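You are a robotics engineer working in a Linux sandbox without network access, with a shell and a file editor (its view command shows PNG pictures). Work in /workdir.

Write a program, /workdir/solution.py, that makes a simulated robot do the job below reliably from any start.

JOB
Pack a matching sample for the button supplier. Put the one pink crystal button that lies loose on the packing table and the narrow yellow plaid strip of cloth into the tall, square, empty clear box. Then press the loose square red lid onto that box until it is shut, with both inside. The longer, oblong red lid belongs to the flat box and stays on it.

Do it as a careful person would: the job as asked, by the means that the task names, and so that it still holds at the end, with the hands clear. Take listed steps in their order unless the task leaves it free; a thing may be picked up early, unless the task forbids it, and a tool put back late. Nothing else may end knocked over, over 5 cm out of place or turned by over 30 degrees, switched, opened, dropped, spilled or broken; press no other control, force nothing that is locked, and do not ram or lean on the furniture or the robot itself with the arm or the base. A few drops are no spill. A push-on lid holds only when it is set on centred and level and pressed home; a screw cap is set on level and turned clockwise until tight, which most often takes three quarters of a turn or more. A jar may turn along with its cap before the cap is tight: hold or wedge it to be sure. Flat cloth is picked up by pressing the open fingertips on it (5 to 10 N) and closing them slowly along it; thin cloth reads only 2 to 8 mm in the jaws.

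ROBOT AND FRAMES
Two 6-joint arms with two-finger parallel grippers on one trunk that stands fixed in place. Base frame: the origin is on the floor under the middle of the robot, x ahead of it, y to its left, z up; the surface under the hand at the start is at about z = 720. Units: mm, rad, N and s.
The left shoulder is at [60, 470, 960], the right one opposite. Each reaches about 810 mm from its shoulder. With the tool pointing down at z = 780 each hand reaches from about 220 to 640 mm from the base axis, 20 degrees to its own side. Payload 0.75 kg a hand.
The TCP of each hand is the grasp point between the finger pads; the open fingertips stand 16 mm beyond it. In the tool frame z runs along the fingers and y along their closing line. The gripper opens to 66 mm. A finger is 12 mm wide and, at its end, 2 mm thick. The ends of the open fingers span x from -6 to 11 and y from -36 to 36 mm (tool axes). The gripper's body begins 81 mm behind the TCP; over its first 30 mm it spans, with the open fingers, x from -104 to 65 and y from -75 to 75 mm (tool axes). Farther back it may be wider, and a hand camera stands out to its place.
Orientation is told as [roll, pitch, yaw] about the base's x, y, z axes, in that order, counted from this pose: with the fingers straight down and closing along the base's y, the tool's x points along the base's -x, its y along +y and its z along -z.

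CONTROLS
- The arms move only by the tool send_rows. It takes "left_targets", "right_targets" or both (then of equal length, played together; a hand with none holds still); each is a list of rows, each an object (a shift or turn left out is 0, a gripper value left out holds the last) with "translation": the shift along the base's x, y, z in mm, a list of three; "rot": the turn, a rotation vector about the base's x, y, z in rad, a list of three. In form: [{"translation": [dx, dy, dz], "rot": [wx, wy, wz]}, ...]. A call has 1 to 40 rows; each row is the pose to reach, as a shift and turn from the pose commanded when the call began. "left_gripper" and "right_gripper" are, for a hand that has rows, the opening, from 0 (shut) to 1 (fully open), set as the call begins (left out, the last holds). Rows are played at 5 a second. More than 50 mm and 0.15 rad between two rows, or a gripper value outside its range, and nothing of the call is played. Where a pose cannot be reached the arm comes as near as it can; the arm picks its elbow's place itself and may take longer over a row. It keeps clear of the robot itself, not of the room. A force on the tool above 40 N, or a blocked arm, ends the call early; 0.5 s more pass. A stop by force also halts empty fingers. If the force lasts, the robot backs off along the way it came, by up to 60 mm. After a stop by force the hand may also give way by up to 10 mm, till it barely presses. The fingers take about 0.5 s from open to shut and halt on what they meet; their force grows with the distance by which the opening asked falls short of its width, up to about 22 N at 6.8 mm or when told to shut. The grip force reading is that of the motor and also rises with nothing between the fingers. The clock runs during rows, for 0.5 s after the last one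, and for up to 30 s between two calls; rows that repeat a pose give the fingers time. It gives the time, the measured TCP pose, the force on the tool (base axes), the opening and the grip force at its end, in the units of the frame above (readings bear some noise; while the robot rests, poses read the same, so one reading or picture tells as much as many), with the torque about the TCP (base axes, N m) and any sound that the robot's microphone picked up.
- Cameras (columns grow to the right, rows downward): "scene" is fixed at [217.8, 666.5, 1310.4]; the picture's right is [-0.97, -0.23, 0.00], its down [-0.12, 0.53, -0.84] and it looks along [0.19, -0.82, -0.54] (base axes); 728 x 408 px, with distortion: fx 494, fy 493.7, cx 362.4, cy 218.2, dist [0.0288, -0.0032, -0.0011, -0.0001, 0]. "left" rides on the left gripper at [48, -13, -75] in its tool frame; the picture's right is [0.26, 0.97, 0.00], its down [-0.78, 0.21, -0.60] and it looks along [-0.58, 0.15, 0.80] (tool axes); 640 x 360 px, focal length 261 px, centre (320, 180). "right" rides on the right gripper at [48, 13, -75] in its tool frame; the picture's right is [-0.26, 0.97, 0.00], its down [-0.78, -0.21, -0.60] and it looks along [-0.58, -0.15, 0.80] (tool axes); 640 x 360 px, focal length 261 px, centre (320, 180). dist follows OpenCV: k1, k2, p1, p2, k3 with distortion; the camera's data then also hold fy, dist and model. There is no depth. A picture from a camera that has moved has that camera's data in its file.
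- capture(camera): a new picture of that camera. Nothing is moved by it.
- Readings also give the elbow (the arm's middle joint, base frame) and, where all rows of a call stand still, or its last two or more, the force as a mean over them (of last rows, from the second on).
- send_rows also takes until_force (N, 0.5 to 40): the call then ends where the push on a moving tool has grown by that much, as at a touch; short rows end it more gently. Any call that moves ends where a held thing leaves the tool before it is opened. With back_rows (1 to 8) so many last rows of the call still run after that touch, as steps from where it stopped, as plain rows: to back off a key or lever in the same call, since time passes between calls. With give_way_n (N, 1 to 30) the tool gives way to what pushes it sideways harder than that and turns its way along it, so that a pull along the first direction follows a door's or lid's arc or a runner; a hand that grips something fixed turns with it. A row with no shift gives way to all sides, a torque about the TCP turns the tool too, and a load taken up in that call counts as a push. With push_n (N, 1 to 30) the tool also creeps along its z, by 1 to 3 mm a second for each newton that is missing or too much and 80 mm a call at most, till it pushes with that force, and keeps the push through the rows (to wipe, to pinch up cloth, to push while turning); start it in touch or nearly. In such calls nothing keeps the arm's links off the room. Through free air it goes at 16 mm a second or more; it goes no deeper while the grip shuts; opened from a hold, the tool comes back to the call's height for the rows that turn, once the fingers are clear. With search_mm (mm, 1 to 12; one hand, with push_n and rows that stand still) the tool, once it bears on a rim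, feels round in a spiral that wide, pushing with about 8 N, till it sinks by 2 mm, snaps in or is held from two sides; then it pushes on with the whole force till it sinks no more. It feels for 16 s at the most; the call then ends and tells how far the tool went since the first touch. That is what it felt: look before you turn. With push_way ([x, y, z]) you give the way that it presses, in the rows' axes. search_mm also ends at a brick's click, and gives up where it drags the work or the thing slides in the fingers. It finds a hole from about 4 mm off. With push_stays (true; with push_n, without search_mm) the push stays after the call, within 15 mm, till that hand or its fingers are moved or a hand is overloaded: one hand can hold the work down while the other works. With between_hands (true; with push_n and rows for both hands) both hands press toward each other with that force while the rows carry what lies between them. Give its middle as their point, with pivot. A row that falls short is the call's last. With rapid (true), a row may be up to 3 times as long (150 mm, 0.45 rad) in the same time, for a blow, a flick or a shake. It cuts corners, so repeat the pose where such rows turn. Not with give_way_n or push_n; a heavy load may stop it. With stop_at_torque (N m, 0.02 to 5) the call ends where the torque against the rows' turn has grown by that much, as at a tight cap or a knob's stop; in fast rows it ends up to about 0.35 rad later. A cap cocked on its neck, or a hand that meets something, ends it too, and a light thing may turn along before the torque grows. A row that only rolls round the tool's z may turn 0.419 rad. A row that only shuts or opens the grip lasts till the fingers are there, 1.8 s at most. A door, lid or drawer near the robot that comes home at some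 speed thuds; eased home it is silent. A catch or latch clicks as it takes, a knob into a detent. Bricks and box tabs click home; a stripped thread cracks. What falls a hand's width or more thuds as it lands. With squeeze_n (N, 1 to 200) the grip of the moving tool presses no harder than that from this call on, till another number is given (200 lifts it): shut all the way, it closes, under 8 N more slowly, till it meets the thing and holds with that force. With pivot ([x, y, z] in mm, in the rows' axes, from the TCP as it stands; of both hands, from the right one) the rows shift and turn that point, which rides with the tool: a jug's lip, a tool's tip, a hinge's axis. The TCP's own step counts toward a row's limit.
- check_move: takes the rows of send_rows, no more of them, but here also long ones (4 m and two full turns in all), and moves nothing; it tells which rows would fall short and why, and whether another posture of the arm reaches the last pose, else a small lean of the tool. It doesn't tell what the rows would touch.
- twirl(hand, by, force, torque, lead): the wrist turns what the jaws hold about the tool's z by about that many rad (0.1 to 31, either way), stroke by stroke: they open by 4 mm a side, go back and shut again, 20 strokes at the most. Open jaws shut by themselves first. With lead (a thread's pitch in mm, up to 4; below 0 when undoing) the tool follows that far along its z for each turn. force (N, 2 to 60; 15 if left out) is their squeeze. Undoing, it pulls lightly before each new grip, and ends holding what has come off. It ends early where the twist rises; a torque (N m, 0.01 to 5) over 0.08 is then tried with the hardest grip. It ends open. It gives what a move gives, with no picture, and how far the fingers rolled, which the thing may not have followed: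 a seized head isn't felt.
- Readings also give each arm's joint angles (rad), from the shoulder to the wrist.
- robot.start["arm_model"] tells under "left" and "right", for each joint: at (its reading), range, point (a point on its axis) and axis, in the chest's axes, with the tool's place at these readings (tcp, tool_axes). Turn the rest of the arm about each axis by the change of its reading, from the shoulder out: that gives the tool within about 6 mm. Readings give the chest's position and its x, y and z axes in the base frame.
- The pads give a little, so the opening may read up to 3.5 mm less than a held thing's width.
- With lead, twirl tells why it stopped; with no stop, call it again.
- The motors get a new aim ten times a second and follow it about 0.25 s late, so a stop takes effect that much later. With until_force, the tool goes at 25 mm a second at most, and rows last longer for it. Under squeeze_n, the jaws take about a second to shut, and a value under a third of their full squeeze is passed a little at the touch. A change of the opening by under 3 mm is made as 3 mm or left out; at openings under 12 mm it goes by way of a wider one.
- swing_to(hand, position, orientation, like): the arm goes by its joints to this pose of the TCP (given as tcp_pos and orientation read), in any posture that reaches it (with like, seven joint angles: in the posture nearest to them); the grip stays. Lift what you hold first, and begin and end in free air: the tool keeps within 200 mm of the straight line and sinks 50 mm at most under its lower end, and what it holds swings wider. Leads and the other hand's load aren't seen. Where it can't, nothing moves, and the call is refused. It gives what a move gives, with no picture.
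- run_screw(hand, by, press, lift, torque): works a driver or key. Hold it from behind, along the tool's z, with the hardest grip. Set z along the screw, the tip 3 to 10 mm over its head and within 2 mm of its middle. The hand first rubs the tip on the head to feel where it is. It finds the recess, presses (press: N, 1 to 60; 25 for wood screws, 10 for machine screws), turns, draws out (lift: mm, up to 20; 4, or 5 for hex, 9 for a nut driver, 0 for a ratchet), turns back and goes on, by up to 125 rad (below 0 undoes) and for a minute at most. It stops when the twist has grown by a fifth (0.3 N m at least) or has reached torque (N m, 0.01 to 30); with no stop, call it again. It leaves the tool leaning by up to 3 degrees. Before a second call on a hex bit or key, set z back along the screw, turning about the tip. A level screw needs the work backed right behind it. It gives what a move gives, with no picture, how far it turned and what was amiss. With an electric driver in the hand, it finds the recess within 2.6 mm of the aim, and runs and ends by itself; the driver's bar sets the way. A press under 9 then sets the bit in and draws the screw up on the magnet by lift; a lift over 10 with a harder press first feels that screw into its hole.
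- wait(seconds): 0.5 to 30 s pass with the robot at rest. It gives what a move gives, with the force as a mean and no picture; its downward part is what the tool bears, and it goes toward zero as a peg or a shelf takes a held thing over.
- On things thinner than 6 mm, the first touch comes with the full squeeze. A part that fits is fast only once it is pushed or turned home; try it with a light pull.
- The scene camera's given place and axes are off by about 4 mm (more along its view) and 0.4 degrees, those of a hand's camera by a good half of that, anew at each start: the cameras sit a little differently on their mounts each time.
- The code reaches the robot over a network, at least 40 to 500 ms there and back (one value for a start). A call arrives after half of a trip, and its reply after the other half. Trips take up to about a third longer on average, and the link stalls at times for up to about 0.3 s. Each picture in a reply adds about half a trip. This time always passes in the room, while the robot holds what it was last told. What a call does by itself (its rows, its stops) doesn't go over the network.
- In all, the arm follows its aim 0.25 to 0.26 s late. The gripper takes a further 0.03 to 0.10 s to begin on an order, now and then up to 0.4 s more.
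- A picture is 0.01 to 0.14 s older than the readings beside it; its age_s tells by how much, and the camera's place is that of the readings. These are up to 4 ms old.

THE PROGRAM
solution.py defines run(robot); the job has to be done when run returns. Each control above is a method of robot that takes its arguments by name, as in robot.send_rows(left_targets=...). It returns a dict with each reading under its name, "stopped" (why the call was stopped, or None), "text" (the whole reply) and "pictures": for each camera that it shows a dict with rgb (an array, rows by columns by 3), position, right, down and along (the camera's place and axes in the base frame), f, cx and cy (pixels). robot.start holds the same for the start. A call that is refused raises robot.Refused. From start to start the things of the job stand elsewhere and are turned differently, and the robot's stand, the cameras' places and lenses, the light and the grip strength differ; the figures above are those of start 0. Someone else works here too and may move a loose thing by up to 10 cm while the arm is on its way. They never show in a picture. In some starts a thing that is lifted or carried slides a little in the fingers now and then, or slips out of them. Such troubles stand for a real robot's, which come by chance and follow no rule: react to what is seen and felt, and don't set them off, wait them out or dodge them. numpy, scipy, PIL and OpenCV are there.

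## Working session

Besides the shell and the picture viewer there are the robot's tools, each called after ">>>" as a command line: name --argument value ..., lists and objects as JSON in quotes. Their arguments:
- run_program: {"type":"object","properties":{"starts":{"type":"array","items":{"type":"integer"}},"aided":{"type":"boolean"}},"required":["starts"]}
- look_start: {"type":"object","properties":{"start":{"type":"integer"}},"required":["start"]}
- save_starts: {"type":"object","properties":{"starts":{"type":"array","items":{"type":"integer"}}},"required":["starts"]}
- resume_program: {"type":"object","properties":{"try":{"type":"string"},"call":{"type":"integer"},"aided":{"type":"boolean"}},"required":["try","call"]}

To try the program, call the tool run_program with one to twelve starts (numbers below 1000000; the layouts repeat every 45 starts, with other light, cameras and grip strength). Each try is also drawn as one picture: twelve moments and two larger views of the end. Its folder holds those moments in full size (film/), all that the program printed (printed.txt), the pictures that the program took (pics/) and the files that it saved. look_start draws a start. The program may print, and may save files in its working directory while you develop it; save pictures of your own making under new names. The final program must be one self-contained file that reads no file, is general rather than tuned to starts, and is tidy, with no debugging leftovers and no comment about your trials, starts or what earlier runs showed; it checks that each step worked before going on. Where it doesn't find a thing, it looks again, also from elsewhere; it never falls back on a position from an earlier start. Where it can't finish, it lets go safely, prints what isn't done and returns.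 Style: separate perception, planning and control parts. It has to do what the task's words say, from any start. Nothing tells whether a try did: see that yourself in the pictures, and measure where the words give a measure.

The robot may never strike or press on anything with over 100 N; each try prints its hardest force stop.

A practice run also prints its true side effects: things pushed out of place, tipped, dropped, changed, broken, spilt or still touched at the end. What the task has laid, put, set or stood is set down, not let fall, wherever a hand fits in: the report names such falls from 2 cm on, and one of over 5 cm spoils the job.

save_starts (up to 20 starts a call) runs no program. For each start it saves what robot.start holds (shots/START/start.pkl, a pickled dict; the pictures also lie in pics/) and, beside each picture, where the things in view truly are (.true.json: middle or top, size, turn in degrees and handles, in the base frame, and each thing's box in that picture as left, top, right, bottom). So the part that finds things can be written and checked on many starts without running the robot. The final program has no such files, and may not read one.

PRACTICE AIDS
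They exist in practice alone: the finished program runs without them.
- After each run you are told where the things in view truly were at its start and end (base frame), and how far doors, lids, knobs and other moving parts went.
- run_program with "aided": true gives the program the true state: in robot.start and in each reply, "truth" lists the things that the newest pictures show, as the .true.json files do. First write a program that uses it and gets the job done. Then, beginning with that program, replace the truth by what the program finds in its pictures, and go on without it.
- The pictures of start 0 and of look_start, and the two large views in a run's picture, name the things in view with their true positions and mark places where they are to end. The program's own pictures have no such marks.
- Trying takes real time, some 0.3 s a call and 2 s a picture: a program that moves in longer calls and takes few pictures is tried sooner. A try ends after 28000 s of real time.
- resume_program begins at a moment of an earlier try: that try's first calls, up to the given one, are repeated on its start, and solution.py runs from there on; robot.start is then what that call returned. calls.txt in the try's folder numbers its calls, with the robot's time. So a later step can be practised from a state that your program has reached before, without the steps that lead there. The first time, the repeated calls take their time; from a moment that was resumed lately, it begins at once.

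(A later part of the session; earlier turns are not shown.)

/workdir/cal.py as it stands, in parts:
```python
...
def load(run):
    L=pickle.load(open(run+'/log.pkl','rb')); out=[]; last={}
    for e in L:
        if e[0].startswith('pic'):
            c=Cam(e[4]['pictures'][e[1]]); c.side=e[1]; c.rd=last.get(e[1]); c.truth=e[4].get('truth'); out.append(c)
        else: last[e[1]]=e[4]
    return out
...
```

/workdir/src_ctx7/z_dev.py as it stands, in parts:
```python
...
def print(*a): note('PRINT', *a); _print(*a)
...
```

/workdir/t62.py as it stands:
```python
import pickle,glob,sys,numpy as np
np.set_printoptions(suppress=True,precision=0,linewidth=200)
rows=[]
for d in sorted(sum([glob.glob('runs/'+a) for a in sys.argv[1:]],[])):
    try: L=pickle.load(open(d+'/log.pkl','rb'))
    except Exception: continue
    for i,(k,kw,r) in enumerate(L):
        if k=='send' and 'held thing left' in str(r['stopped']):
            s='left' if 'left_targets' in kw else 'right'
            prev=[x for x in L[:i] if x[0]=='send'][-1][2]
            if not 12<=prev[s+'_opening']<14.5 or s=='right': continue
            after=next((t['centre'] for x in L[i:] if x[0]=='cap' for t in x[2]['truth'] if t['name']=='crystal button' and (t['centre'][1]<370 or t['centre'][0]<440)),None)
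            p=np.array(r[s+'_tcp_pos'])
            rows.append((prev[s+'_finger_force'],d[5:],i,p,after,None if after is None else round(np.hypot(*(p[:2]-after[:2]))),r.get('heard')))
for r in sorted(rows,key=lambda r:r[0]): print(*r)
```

```bash
cd /workdir && cat > chk.py <<'E'
# truth check of aided dev runs: python3 chk.py 'GLOB' ...
import pickle,glob,sys,numpy as np
for d in sorted(sum([glob.glob('runs/'+a) for a in sys.argv[1:]],[])):
    try: L=pickle.load(open(d+'/log.pkl','rb'))
    except Exception: continue
    first=box=lid=None; rel={}; snap=0
    for k,kw,r in L:
        if k=='send': snap+='snap' in str(r.get('heard')); continue
        T=r['truth']; b=next((t for t in T if t['name']=='tall lidded box'),None)
        if b: box=b; first=first or b
        for t in T:
            n=t['name']
            if n=='lid' and t['size'][0]<150 and t['centre'][1]<350: lid=(t,box)
            if box is None: continue
            a=np.radians(box['yaw']); R=np.array([[np.cos(a),np.sin(a)],[-np.sin(a),np.cos(a)]]); loc=lambda p:np.abs(R@(np.array(p[:2])-box['centre'][:2])).max()
            if b and n=='crystal button' and (t['centre'][1]<370 or t['centre'][0]<440): rel['btn']=f"{loc(t['centre']):.0f}/z{t['centre'][2]:.0f}"
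            if b and n=='plaid strip':
                c=next((v for v in t.values() if isinstance(v,list) and len(v)==4 and isinstance(v[0],list)),[t['centre']])
                rel['strip']=f"{max(map(loc,c)):.0f}/z{max(p[2] for p in c):.0f}"
    t,bb=lid
    print(d[5:],rel,'lid z',t['centre'][2],'t',t['tilt'],'off',round(np.hypot(*(np.array(t['centre'][:2])-bb['centre'][:2]))),'snaps',snap,'box moved',round(np.hypot(*(np.array(box['centre'][:2])-first['centre'][:2]))),round((box['yaw']-first['yaw']+180)%360-180))
E
python3 chk.py '044*' '046*' | cut -c1-150; python3 t62.py '046*' | cut -c1-150
```

```text
044_start121 {'btn': '23/z727', 'strip': '26/z731'} lid z 813.0 t 0 off 0 snaps 1 box moved 6 -1
044_start126 {'btn': '8/z727', 'strip': '47/z730'} lid z 811.0 t 0 off 0 snaps 1 box moved 3 0
044_start47 {'btn': '3/z727', 'strip': '47/z730'} lid z 813.0 t 0 off 0 snaps 1 box moved 3 0
044_start48 {'btn': '6/z727', 'strip': '47/z730'} lid z 813.0 t 0 off 1 snaps 1 box moved 5 0
044_start49 {'btn': '2/z727', 'strip': '33/z730'} lid z 813.0 t 0 off 1 snaps 1 box moved 7 -1
044_start51 {'btn': '3/z727', 'strip': '46/z727'} lid z 813.0 t 0 off 0 snaps 1 box moved 6 0
044_start52 {'btn': '7/z727', 'strip': '45/z730'} lid z 811.0 t 0 off 0 snaps 1 box moved 10 -1
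044_start53 {'btn': '3/z727', 'strip': '41/z726'} lid z 813.0 t 0 off 1 snaps 1 box moved 6 1
044_start54 {'btn': '2/z727', 'strip': '43/z732'} lid z 811.0 t 0 off 0 snaps 1 box moved 18 0
044_start78 {'btn': '5/z727', 'strip': '38/z733'} lid z 813.0 t 0 off 0 snaps 1 box moved 4 0
044_start85 {'btn': '1/z727', 'strip': '44/z728'} lid z 813.0 t 0 off 0 snaps 1 box moved 9 0
044_start91 {'btn': '16/z727', 'strip': '43/z728'} lid z 813.0 t 0 off 0 snaps 1 box moved 8 0
046_start55 {'btn': '15/z727', 'strip': '46/z728'} lid z 813.0 t 0 off 1 snaps 1 box moved 6 -1
046_start56 {'btn': '2/z727', 'strip': '41/z736'} lid z 813.0 t 0 off 1 snaps 1 box moved 6 2
046_start58 {'btn': '4/z727', 'strip': '43/z729'} lid z 813.0 t 0 off 1 snaps 1 box moved 8 -1
046_start59 {'btn': '4/z727', 'strip': '43/z733'} lid z 813.0 t 0 off 0 snaps 1 box moved 10 -1
046_start60 {'btn': '2/z727', 'strip': '46/z728'} lid z 813.0 t 0 off 1 snaps 1 box moved 2 0
046_start61 {'btn': '12/z727', 'strip': '46/z726'} lid z 813.0 t 0 off 0 snaps 1 box moved 9 0
046_start62 {'btn': '5/z727', 'strip': '47/z729'} lid z 813.0 t 0 off 0 snaps 1 box moved 2 0
046_start64 {'btn': '1/z727', 'strip': '42/z732'} lid z 813.0 t 0 off 0 snaps 1 box moved 2 -1
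046_start65 {'btn': '4/z727', 'strip': '44/z727'} lid z 811.0 t 0 off 0 snaps 1 box moved 1 -1
046_start66 {'btn': '1/z727', 'strip': '47/z729'} lid z 813.0 t 0 off 1 snaps 1 box moved 11 -1
046_start67 {'btn': '0/z727', 'strip': '47/z726'} lid z 811.0 t 0 off 0 snaps 1 box moved 4 -1
046_start68 {'btn': '3/z727', 'strip': '43/z730'} lid z 811.0 t 0 off 0 snaps 1 box moved 5 0
9.6 046_start55 63 [336. 353. 769.] [326.0, 373.0, 723.0] 22 None
10.2 046_start55 91 [374.  61. 762.] [363.0, 56.0, 727.0] 12 None
```

```bash
cd /workdir; cat build.sh; ./build.sh; wc -l solution.py; grep -n -i -E "truth|events\.txt|log\.pkl|open\(|pickle|start [0-9]|trial|debug|TODO" solution.py | head -20
```

```text
#!/bin/bash
cd /workdir; cat src/a_base.py src/b_see.py src/c_plan.py src/d_act.py src/e_job.py > solution.py
[ -n "$1" ] && cat src/z_dev.py >> solution.py
[ -n "$2" ] && { echo "MODE='$2'; SEED=${3:-0}"; cat src/y_$1.py; } >> solution.py
python3 -c "import ast;ast.parse(open('solution.py').read())"; wc -l solution.py
2026 solution.py
2026 solution.py
687:    def _trials(self, picture, name):
699:        trials = list(self._trials(picture, "box"))
700:        surprise = min([fit.surprise for _, fit in trials if fit.coverage > 0.8], default=0)
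703:            trials = list(self._trials(picture, "box"))
704:        return [{"box": pose} for pose, fit in sorted(trials, key=lambda trial: -trial[1].coverage) if is_sound(fit)]
710:                    for pose, fit in self._trials(picture, name) if is_sound(fit) or name != "lid"]
```

```bash
cd /workdir; sed -n 1,520p solution.py
```

```text
"""Pack the loose pink button and the plaid strip into the tall clear box and press its lid shut.

Perception fits the outlines of known shapes in the pictures and feeds them to one filter, which
estimates where the things are and how far the joint readings and the cameras are off.  Planning
chooses hand poses and sliding paths from these estimates.  Control moves the soft arms to true
poses.  The job strings the steps together and checks each of them.

Lengths are in mm and angles in rad.  A pose is a 4 x 4 matrix; a hand's pose is that of the point
between its fingertips, with the tool's axes.
"""
from collections import namedtuple
from functools import partial
from itertools import islice, product

import cv2
import numpy as np
from scipy.spatial.transform import Rotation

SIDES = ("left", "right")
DEGREE = np.pi / 180
TABLE = 720.0
WORK_AREA = ((150.0, 730.0), (-330.0, 470.0))

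# Sizes of the tall box and its lid.  A lid's origin is at the middle of its skirt.
BOX_HEIGHT = 93.0
BOX_WALL = 55.0      # from the box's axis to its wall
LID_RIM = 55.0       # from the lid's axis to its raised rim
LID_SKIRT = 61.0     # from the lid's axis to its skirt
LID_TAB = 31.0       # half the length of a tab
LID_RECESS = 5.0     # height of the sunken top over the lid's origin
LID_ON_TABS = 18.0   # height of the lid's origin when it stands on the table,
LID_ON_BACK = 8.6    # when it lies upside down,
LID_SEAT = 92.5      # and when it sits on the box


class Trouble(Exception):
    """A step cannot be finished."""


# ======================================================================================
# Geometry
# ======================================================================================

def shift(x=0.0, y=0.0, z=0.0):
    pose = np.eye(4)
    pose[:3, 3] = x, y, z
    return pose


def turn(x=0.0, y=0.0, z=0.0):
    """The pose that turns by a rotation vector."""
    pose = np.eye(4)
    pose[:3, :3] = cv2.Rodrigues(np.array([x, y, z], float))[0]
    return pose


def from_twist(twist):
    return shift(*twist[:3]) @ turn(*twist[3:])


def to_twist(pose):
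    return np.r_[pose[:3, 3], Rotation.from_matrix(pose[:3, :3]).as_rotvec()]


def invert(pose):
    inverse = np.eye(4)
    inverse[:3, :3] = pose[:3, :3].T
    inverse[:3, 3] = -pose[:3, 3] @ pose[:3, :3]
    return inverse


def transform(pose, points):
    return np.asarray(points, float) @ pose[:3, :3].T + pose[:3, 3]


def adjoint(pose):
    """Carries a twist from the pose's own frame to its parent frame."""
    rotation = pose[:3, :3]
    return np.block([[rotation, np.cross(pose[:3, 3], rotation.T).T], [np.zeros((3, 3)), rotation]])


def from_axes(axes, position):
    """The pose with these three axes, made exactly square."""
    left, _, right = np.linalg.svd(np.array(axes, float).T)
    pose = shift(*position)
    pose[:3, :3] = left @ right
    return pose


def upright(x, y, z, yaw=0.0):
    return shift(x, y, z) @ turn(z=yaw)


def placed_at(pose, position):
    moved = pose.copy()
    moved[:3, 3] = position
    return moved


def yaw_of(pose):
    return np.arctan2(pose[1, 0], pose[0, 0])


def tilt_of(pose):
    return np.arccos(np.clip(pose[2, 2], -1, 1))


def step_between(start, end):
    """Shift and rotation vector from one pose to another, in base axes."""
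    return np.r_[end[:3, 3] - start[:3, 3], to_twist(end @ invert(start))[3:]]


def blend(start, end, share):
    step = step_between(start, end) * share
    return placed_at(turn(*step[3:]) @ start, start[:3, 3] + step[:3])


def flat_distance(a, b):
    return float(np.hypot(*(a[:2, 3] - b[:2, 3])))


def wrap(angle, period=2 * np.pi):
    return (angle + period / 2) % period - period / 2


DOWN = turn(y=np.pi)
FINGERTIP = shift(5.5, 0.0, 16.0)


class Kinematics:
    """The chain of one arm, from its six joint angles to the fingertips."""

    JOINTS = [0, 1, 3, 4, 5, 6]
    WRIST = np.array([-5.5, 0.0, -216.0])

    def __init__(self, start, side):
        model, chest = start["arm_model"][side], np.array(start["chest position"])
        self.zero = np.array(model["at"])[self.JOINTS]
        self.limits = np.array(model["range"])[self.JOINTS].T
        self.points = np.array(model["point"])[self.JOINTS] + chest
        self.axes = np.array(model["axis"])[self.JOINTS]
        self.axes /= np.linalg.norm(self.axes, axis=1, keepdims=True)
        self.home = from_axes(model["tool_axes"], model["tcp"] + chest) @ FINGERTIP
        self.shoulder = self.points[1]

    def chain(self, joints):
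        """The hand's pose and, column by column, each joint's twist in the base frame."""
        pose, points, axes = np.eye(4), [], []
        for angle, point, axis in zip(joints - self.zero, self.points, self.axes):
            points.append(transform(pose, point))
            axes.append(pose[:3, :3] @ axis)
            link = turn(*(axis * angle))
            link[:3, 3] = point - link[:3, :3] @ point
            pose = pose @ link
        return pose @ self.home, np.c_[np.cross(points, axes), axes].T

    def hand(self, joints):
        return self.chain(joints)[0]

    def solve(self, goal, joints):
        """Joint angles for a pose, near the given ones; None if there are none."""
        weights = np.repeat([1.0, 200.0], 3)
        for _ in range(40):
            pose, twists = self.chain(joints)
            error = step_between(pose, goal) * weights
            if np.abs(error).max() < 0.02:
                return joints
            slope = adjoint(shift(*-pose[:3, 3])) @ twists * weights[:, None]
            step = np.linalg.solve(slope.T @ slope + 25 * np.eye(6), slope.T @ error)
            joints = joints + step * min(1.0, 0.4 / np.abs(step).max())
        return None

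    def posture(self, goal):
        """Joint angles for a pose with the elbow up and the forearm unrolled unless the hand is level; or None."""
        bearing = self.bearing(transform(goal, self.WRIST))
        ahead = self.bearing(transform(self.home, self.WRIST))
        waist = self.zero[0] + (bearing - ahead) * np.sign(self.axes[0, 2])
        level = goal[2, 2] > -0.4
        joints = np.array([waist, 0.3, 1.5, 0.0, 1.2, 0.0])
        pose, twists = self.chain(joints)
        joints[3] = 1.8 * level * np.sign(np.cross(pose[:3, 2], goal[:3, 2]) @ twists[3:, 3])
        pose, twists = self.chain(joints)
        across = (invert(pose) @ goal)[:2, :2]
        roll = np.arctan2(across[1, 0] - across[0, 1], across[0, 0] + across[1, 1])
        joints[5] = roll * np.sign(twists[3:, 5] @ pose[:3, 2])
        joints = self.solve(goal, joints)
        if joints is None:
            return None
        joints[5] = wrap(joints[5])
        inside = (joints > self.limits[0] + 0.15) & (joints < self.limits[1] - 0.15)
        return joints if inside.all() and abs(joints[3]) < 1.3 + 1.2 * level and joints[4] > 0.25 else None

    def within_range(self, joints):
        return np.clip(joints, self.limits[0] + 0.04, self.limits[1] - 0.04)

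    def stretch(self, pose):
        """How far the wrist is from the shoulder."""
        return float(np.linalg.norm(transform(pose, self.WRIST) - self.shoulder))

    def bearing(self, point):
        return np.arctan2(point[1] - self.shoulder[1], point[0] - self.shoulder[0])

    def range_to(self, points):
        return np.linalg.norm(points[..., :2] - self.shoulder[:2], axis=-1)


# ======================================================================================
# Perception
# ======================================================================================

def rounded_ring(half_x, half_y, radius, z):
    angles = (np.arange(4)[:, None] + np.linspace(0, 1, 7)) * np.pi / 2
    corners = np.array([[1, 1], [-1, 1], [-1, -1], [1, -1]]) * [half_x - radius, half_y - radius]
    x, y = corners[:, :1] + radius * np.cos(angles), corners[:, 1:] + radius * np.sin(angles)
    return np.c_[x.ravel(), y.ravel(), np.full(x.size, z)]


def lid_hull(half_x, half_y, radius):
    profile = ((0.7, -8.6), (0.0, 5.6), (0.4, 7.0), (1.4, 8.1), (3.0, 8.6))
    return np.vstack([rounded_ring(half_x - inset, half_y - inset, radius - inset, z) for inset, z in profile])


def make_shape(parts, feature, contrast, symmetry, heights, freedom):
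    """A body of convex parts that shows in a colour feature; freedom is its play in height (mm) and tilt (degrees)."""
    yaws = np.arange(0, symmetry - 1e-6, 7.5 * DEGREE)
    rests = [upright(0, 0, TABLE + height, yaw) for height, yaw in product(heights, yaws)]
    return Shape(parts, np.vstack(parts), feature, contrast, symmetry, rests, freedom)


def leaning_rests(hull):
    """The ways in which a square lid may lean on something or lie askew on the box."""
    rests = []
    for tilt, toward, yaw in product((20, 38, 55, 72), np.arange(0, 360, 30), np.arange(0, 90, 15)):
        attitude = turn(z=toward * DEGREE) @ turn(y=tilt * DEGREE) @ turn(z=yaw * DEGREE)
        heights = [-transform(attitude, hull)[:, 2].min()] + [BOX_HEIGHT] * (tilt < 45)
        rests += [shift(z=TABLE + height) @ attitude for height in heights]
    return rests


Shape = namedtuple("Shape", "parts hull feature contrast symmetry rests freedom")
BOX_FLANGE = np.vstack([rounded_ring(59, 59, 26.5, 91.8), rounded_ring(59, 59, 26.5, 89.8)])
BOX_BODY = np.vstack([rounded_ring(55, 55, 23, 89.8), rounded_ring(49.1, 49.1, 21.5, 1.5)])
SHAPES = {
    "lid": make_shape([lid_hull(62.3, 62.3, 28.6)], "red", 0.15, np.pi / 2, (13, 40, 70, 96), (14, 12)),
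    "oblong lid": make_shape([lid_hull(84.8, 48.8, 29.4)], "red", 0.15, np.pi, [59.5], (1, 0.3)),
    "box": make_shape([BOX_FLANGE, BOX_BODY], "tint", 0.016, np.pi / 2, [0], (0.3, 0.1)),
}
LIDS = ("lid", "oblong lid")
LEANING = leaning_rests(SHAPES["lid"].hull)
Fit = namedtuple("Fit", "view information gradient support coverage surprise searched")


def table_white(rgb):
    """The colour in which a camera shows the white table."""
    pixels = rgb.reshape(-1, 3)[::7].astype(np.float32)
    order = np.argsort(pixels.sum(axis=1))
    return np.median(pixels[order[int(0.8 * len(order)):int(0.95 * len(order))]], axis=0)


class Picture:
    """One picture: its lens, its colour features and the joint readings that belong to it."""

    def __init__(self, camera, data, joints, white):
        self.camera, self.joints = camera, joints
        self.focal = np.array([data["f"], data.get("fy", data["f"])])
        self.centre = np.array([data["cx"], data["cy"]]) - 0.5
        self.distortion = np.zeros(5) if data.get("dist") is None else np.array(data["dist"], float)
        colour = cv2.GaussianBlur(data["rgb"].astype(np.float32), (0, 0), 0.7) / white
        red, green, blue = cv2.split(colour)
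        brightest, self.grey = colour.max(axis=2), colour.mean(axis=2)
        self.features = {
            "red": red - green,
            "tint": cv2.GaussianBlur(blue - red, (0, 0), 0.7),
            "pink": np.minimum(red - green, 2.5 * (blue - green)) / (brightest + 0.1),
            "yellow": (np.minimum(red, green) - blue - np.abs(red - 1.15 * green) / 2) / (brightest + 0.1),
        }
        self.is_red = (red - np.maximum(green, blue)) > 0.35 * brightest + 0.03
        self.is_dark = (brightest < 0.36) & ~self.is_red
        self.red_patches = cv2.connectedComponents(self.is_red.astype(np.uint8))[1]
        self.is_plain = (brightest - colour.min(axis=2) < 0.17 * brightest) & (brightest > 0.42)
        self.is_smooth = np.abs(self.grey - cv2.blur(self.grey, (5, 5))) < 0.03
        self.is_burnt = (data["rgb"].min(axis=2) > 251).astype(np.float32)
        self.blind = {"red": self.is_dark.astype(np.float32), "tint": (~self.is_plain).astype(np.float32)}

    def take_dark_as_background(self):
        """For views in which no part of the robot can be in front of the lid."""
        self.blind["red"] = np.zeros_like(self.grey)

    def footprint(self, hull, view):
        """The pixels that a convex body covers, given its pose in the camera."""
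        points, mask = transform(view, hull), np.zeros(self.grey.shape, np.uint8)
        if view[2, 3] > 40:
            corners = np.round(8 * np.clip(self.project(points), -3000, 3000)).astype(np.int32)
            cv2.fillConvexPoly(mask, cv2.convexHull(corners), 1, shift=3)
        return mask > 0

    def project(self, points):
        """Pixels of points that are given in the camera's frame."""
        plane = points[..., :2] / np.maximum(points[..., 2:], 1.0)
        if self.distortion.any():
            k1, k2, p1, p2, k3 = self.distortion
            x, y = plane[..., 0], plane[..., 1]
            r2 = np.minimum(x * x + y * y, 2.0)
            gain = 1 + r2 * (k1 + r2 * (k2 + r2 * k3)) + 2 * (p1 * y + p2 * x)
            plane = np.stack([x * gain + p2 * r2, y * gain + p1 * r2], axis=-1)
        return plane * self.focal + self.centre

    def cast(self, camera, pixels, height):
        """Where the rays through these pixels meet a level plane."""
        plane = (np.reshape(pixels, (-1, 1, 2)) - self.centre) / self.focal
        plane = cv2.undistortPoints(plane, np.eye(3), self.distortion)[:, 0]
        rays = np.c_[plane, np.ones(len(plane))] @ camera[:3, :3].T
        return camera[:3, 3] + rays * (height - camera[2, 3]) / np.minimum(rays[:, 2:], -1e-3)

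    def top_view(self, camera, image, middle, height, half, outside=0.0):
        """An image resampled onto a level square, one cell to the mm, with rows along x."""
        steps = np.arange(-half, half + 1.0)
        x, y = np.meshgrid(middle[0] + steps, middle[1] + steps, indexing="ij")
        points = np.stack([x, y, np.full_like(x, height)], axis=-1)
        return sample(image, self.project(transform(invert(camera), points)), outside)


def sample(image, pixels, outside=0.0):
    return cv2.remap(image.astype(np.float32, copy=False), pixels.astype(np.float32), None,
                     cv2.INTER_LINEAR, borderMode=cv2.BORDER_CONSTANT, borderValue=outside)


def silhouette(picture, hull, view, count):
    """Points along a convex body's outline: on the body, in the picture, and outward normals."""
    seen = transform(view, hull)
    pixels = picture.project(seen)
    first = cv2.convexHull(pixels.astype(np.float32), returnPoints=False)[:, 0]
    second = np.roll(first, -1)
    sides = pixels[second] - pixels[first]
    lengths = np.hypot(*sides.T) + 1e-9
    ends = np.cumsum(lengths)
    along = np.arange(count) * ends[-1] / count
    k = np.searchsorted(ends, along, "right")
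    share = 1 - (ends[k] - along) / lengths[k]
    depth = np.maximum(seen[:, 2], 1.0)
    share = share * depth[first[k]] / (share * depth[first[k]] + (1 - share) * depth[second[k]])
    points = hull[first[k]] + share[:, None] * (hull[second[k]] - hull[first[k]])
    normals = sides[k, ::-1] * [1, -1] / lengths[k, None]
    return points, picture.project(transform(view, points)), normals


def beyond(ring, pixels):
    """How far pixels lie outside a silhouette."""
    _, rim, normals = ring
    return (pixels @ normals.T - np.sum(rim * normals, axis=1)).max(axis=1)


def outline(picture, shape, view, cover):
    """The silhouette of a shape made of convex parts, less where tabs may hang or another body covers it."""
    rings = [silhouette(picture, part, view, 40 + 120 // len(shape.parts)) for part in shape.parts]
    points, pixels, normals = (np.vstack(column) for column in zip(*rings))
    keep = np.all([beyond(ring, pixels) > -0.05 for ring in rings], axis=0)
    if shape.feature == "red":
        keep &= (points[:, 2] > 0) | (np.abs(points[:, :2]).min(axis=1) > LID_TAB)
    if cover is not None:
        keep &= beyond(silhouette(picture, *cover, 40), pixels) > 5 * picture.focal[0] / view[2, 3]
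    return points[keep], pixels[keep], normals[keep]


def outline_score(picture, shape, pixels, normals, gap):
    """How well each row of pixels runs along the edge of the shape's colour; 1 is best."""
    inner, outer = pixels - gap * normals, pixels + gap * normals
    feature, blind = picture.features[shape.feature], picture.blind[shape.feature]
    inside = sample(feature, inner)
    score = np.clip((inside - sample(feature, outer)) / shape.contrast, -1, 1)
    if shape.feature == "red":
        score = np.where(inside > shape.contrast, np.maximum(score, 0.25), -1)
    return np.where(sample(blind, inner, 1) + sample(blind, outer, 1) > 0.3, 0.1, score).mean(axis=1)


def find_edges(picture, shape, pixels, normals, reach):
    """For each outline point: was an edge found, is it hidden, and how far out does it lie."""
    def across(image):
        return np.mean([sample(image, lines + k * beside) for k in range(-2, 3)], axis=0)

    steps = np.arange(-reach - 1.5, reach + 1.6, 0.5)
    lines = pixels[:, None] + steps[:, None] * normals[:, None]
    beside = 1.5 * normals[:, None, ::-1] * [1, -1]
    values = across(picture.features[shape.feature])
    blind = cv2.dilate(sample(picture.blind[shape.feature], lines, 1), np.ones((1, 11))) > 0.3
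    drop, hidden = values[:, :-4] - values[:, 4:], blind[:, blind.shape[1] // 2]
    if shape.feature == "red":
        hidden = hidden | (values.min(axis=1) > shape.contrast) & (values[:, -1] > 0.5 * values[:, 0])
    else:
        grey = across(picture.grey)
        lighter = grey[:, :-4] - grey[:, 4:]
        drop += 0.2 * np.maximum(lighter * (grey[:, 4:] < 0.8), -lighter * (grey[:, 4:] > 0.55))
        hidden = hidden | (sample(picture.is_burnt, lines).mean(axis=1) > 0.8)
    drop = np.where(blind[:, 2:-2], 0, drop)
    steps, before, peak, after = steps[3:-3], drop[:, :-2], drop[:, 1:-1], drop[:, 2:]
    is_peak = (peak > 0.5 * shape.contrast) & (peak >= np.maximum(before, after)) & (np.minimum(before, after) > 0)
    best = np.argmax(is_peak * np.sqrt(np.abs(peak)) * np.exp(-0.5 * (steps / reach) ** 2), axis=1)
    found, before, peak, after = (table[np.arange(len(best)), best] for table in (is_peak, before, peak, after))
    offset = steps[best] + 0.25 * (before - after) / np.minimum(before - 2 * peak + after, -1e-6)
    return found & ~hidden, hidden, offset


def pixel_slopes(picture, view, points):
    """How the pixels of a shape's points move with a twist of the shape."""
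    seen = transform(view, points)
    depth = np.maximum(seen[:, 2], 1.0)[:, None, None]
    by_shift = np.concatenate([np.broadcast_to(np.eye(2), (len(seen), 2, 2)), -seen[:, :2, None] / depth], axis=2)
    by_shift = by_shift * picture.focal[:, None] / depth @ view[:3, :3]
    return np.concatenate([by_shift, np.cross(points[:, None], by_shift)], axis=2)


def coarse_offset(picture, shape, view, spread, ring):
    """The shift in the picture, within the uncertainty, that lays the outline on its edges."""
    points, pixels, normals = (column[::2] for column in ring)
    slopes = pixel_slopes(picture, view, points)
    common = slopes.mean(axis=0)
    scatter = common @ spread @ common.T + np.eye(2)
    warp = np.sqrt(np.einsum("nij,jk,nik->n", slopes - common, spread, slopes - common).mean())
    gap = float(np.clip(warp, 2, 6))
    radius = min(3.5 * np.sqrt(np.linalg.eigvalsh(scatter)[-1]), 90)
    offsets = np.reshape(np.meshgrid(*2 * [np.linspace(-radius, radius, 2 * int(radius / gap * 1.5) + 1)]), (2, -1)).T
    unlikely = np.einsum("ni,ij,nj->n", offsets, np.linalg.inv(scatter), offsets)
    scores = outline_score(picture, shape, pixels + offsets[:, None], normals, gap) - 0.005 * unlikely
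    return offsets[np.argmax(scores)], gap, radius


def fit_outline(picture, shape, view, spread, cover):
    """Lays a shape on its edges, given its expected pose in the camera and that pose's covariance.

    cover(error) gives the hull and view of a body that overlaps the shape, or None.
    """
    if view[2, 3] < 40 or np.abs(view[:2, 3]).max() > 2 * view[2, 3]:
        return None
    tolerance = max(0.9 if shape.feature == "red" else 1.3, 0.8 * picture.focal[0] / np.linalg.norm(view[:3, 3]))
    error = np.zeros(6)
    ring = outline(picture, shape, view, cover(error))
    if len(ring[0]) < 30:
        return None
    offset, gap, radius = coarse_offset(picture, shape, view, spread, ring)
    for reach in np.ceil(np.array([2 * gap, 2 * gap, 1.5 * gap, gap, 2, 2]) * max(1, tolerance / 1.5)):
        current = view @ from_twist(error)
        points, pixels, normals = outline(picture, shape, current, cover(error))
        if len(points) < 15:
            return None
        found, hidden, distance = find_edges(picture, shape, pixels + offset, normals, reach)
        if found.sum() < 15:
            return None
        slopes = np.einsum("ni,nij->nj", normals, pixel_slopes(picture, current, points))[found]
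        misses = distance[found]
        distance = misses + normals[found] @ offset
        for _ in range(4):
            weights = 0.12 / (0.5 * tolerance) ** 2 / (1 + (misses / max(reach / 4, 0.5 * tolerance)) ** 2)
            information, gradient = slopes.T * weights @ slopes, slopes.T * weights @ distance
            step = np.linalg.solve(np.eye(6) + spread @ information, spread @ gradient - error)
            misses = distance - slopes @ step
        error, offset = error + step, np.zeros(2)
    good = np.sum(np.abs(misses) < tolerance)
    return Fit(current, information, gradient, good / np.sum(~hidden), good / len(hidden),
               error @ np.linalg.solve(spread, error), radius > 20 * tolerance)


def is_sound(fit):
    """The farther a fit lies from what was expected, the more of its outline must be seen."""
    return (fit is not None and fit.support > 0.58 + 0.012 * fit.surprise + 0.12 * fit.searched
            and fit.coverage > 0.25 + 0.2 * fit.searched)


def red_areas(picture, covered):
    """How much red a footprint covers, how much else it covers, and how much adjoining red it leaves bare."""
    patches = picture.red_patches[covered & (picture.blind["red"] == 0)]
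    red = np.count_nonzero(patches)
    adjoining = np.bincount(picture.red_patches.ravel())[np.unique(patches[patches > 0])].sum()
    return red, len(patches) - red, adjoining - red


def sweep(picture, camera, shape, rests):
    """Moves a shape over the table in each resting pose; yields the best matches with their scores."""
    cell, to_camera = 72.0, invert(camera)
    grid = np.array([(x, y, 0.0) for x, y in product(np.arange(-34, 35, 4), repeat=2)]) @ camera[:3, :3]
    for x, y in product(*(np.arange(low + cell / 2, high + cell / 2, cell) for low, high in WORK_AREA)):
        for height in {round(rest[2, 3] / 15) for rest in rests}:
            middle = transform(to_camera, [x, y, 15 * height + shape.hull[:, 2].mean()])
            if middle[2] < 100 or np.any(np.abs(picture.project(middle) - picture.centre) > picture.centre + 30):
                continue
            offsets, gap = grid, max(2.0, 3.0 * picture.focal[0] / middle[2])
            if shape.feature == "red":
                offsets = grid[sample(picture.is_red, picture.project(middle + grid[None]))[0] > 0.5]
            for rest in rests:
                if len(offsets) and round(rest[2, 3] / 15) == height:
                    view = to_camera @ shift(x, y) @ rest
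                    points, _, normals = silhouette(picture, shape.hull, view, 48)
                    pixels = picture.project(transform(view, points) + offsets[:, None])
                    scores = outline_score(picture, shape, pixels, normals, gap)
                    if scores.max() > 0.4:
                        yield scores.max(), camera @ shift(*offsets[np.argmax(scores)]) @ view


def distinct(matches):
    """The poses of scored matches, best first, without those that are much like a better one."""
    poses = []
    for _, pose in sorted(matches, key=lambda match: -match[0]):
        near = [other for other in poses if np.linalg.norm(pose[:3, 3] - other[:3, 3]) < 25]
        if not any(pose[:3, 2] @ other[:3, 2] > 0.96 for other in near):
            poses.append(pose)
            yield pose


class World:
    """A Kalman filter over the joint offsets, the cameras' mounts and the poses of the things."""

    CAMERAS = ("left", "right", "scene")
    BLOCKS = ("left joints", "right joints", "jitter") + CAMERAS + tuple(SHAPES)

    def __init__(self, start, chains, joints):
        self.chains, self.state, self.holder = chains, {"jitter": np.eye(4)}, {}
        self.covariance = np.zeros((6 * len(self.BLOCKS),) * 2)
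        self.last_joints, self.lid_may_lean = dict(joints), False
        for side in SIDES:
            self.state[side + " joints"] = np.zeros(6)
            self._reset(side + " joints", np.array([1.2, 1.5, 1.5, 2.5, 2.5, 2.5]) * DEGREE)
```

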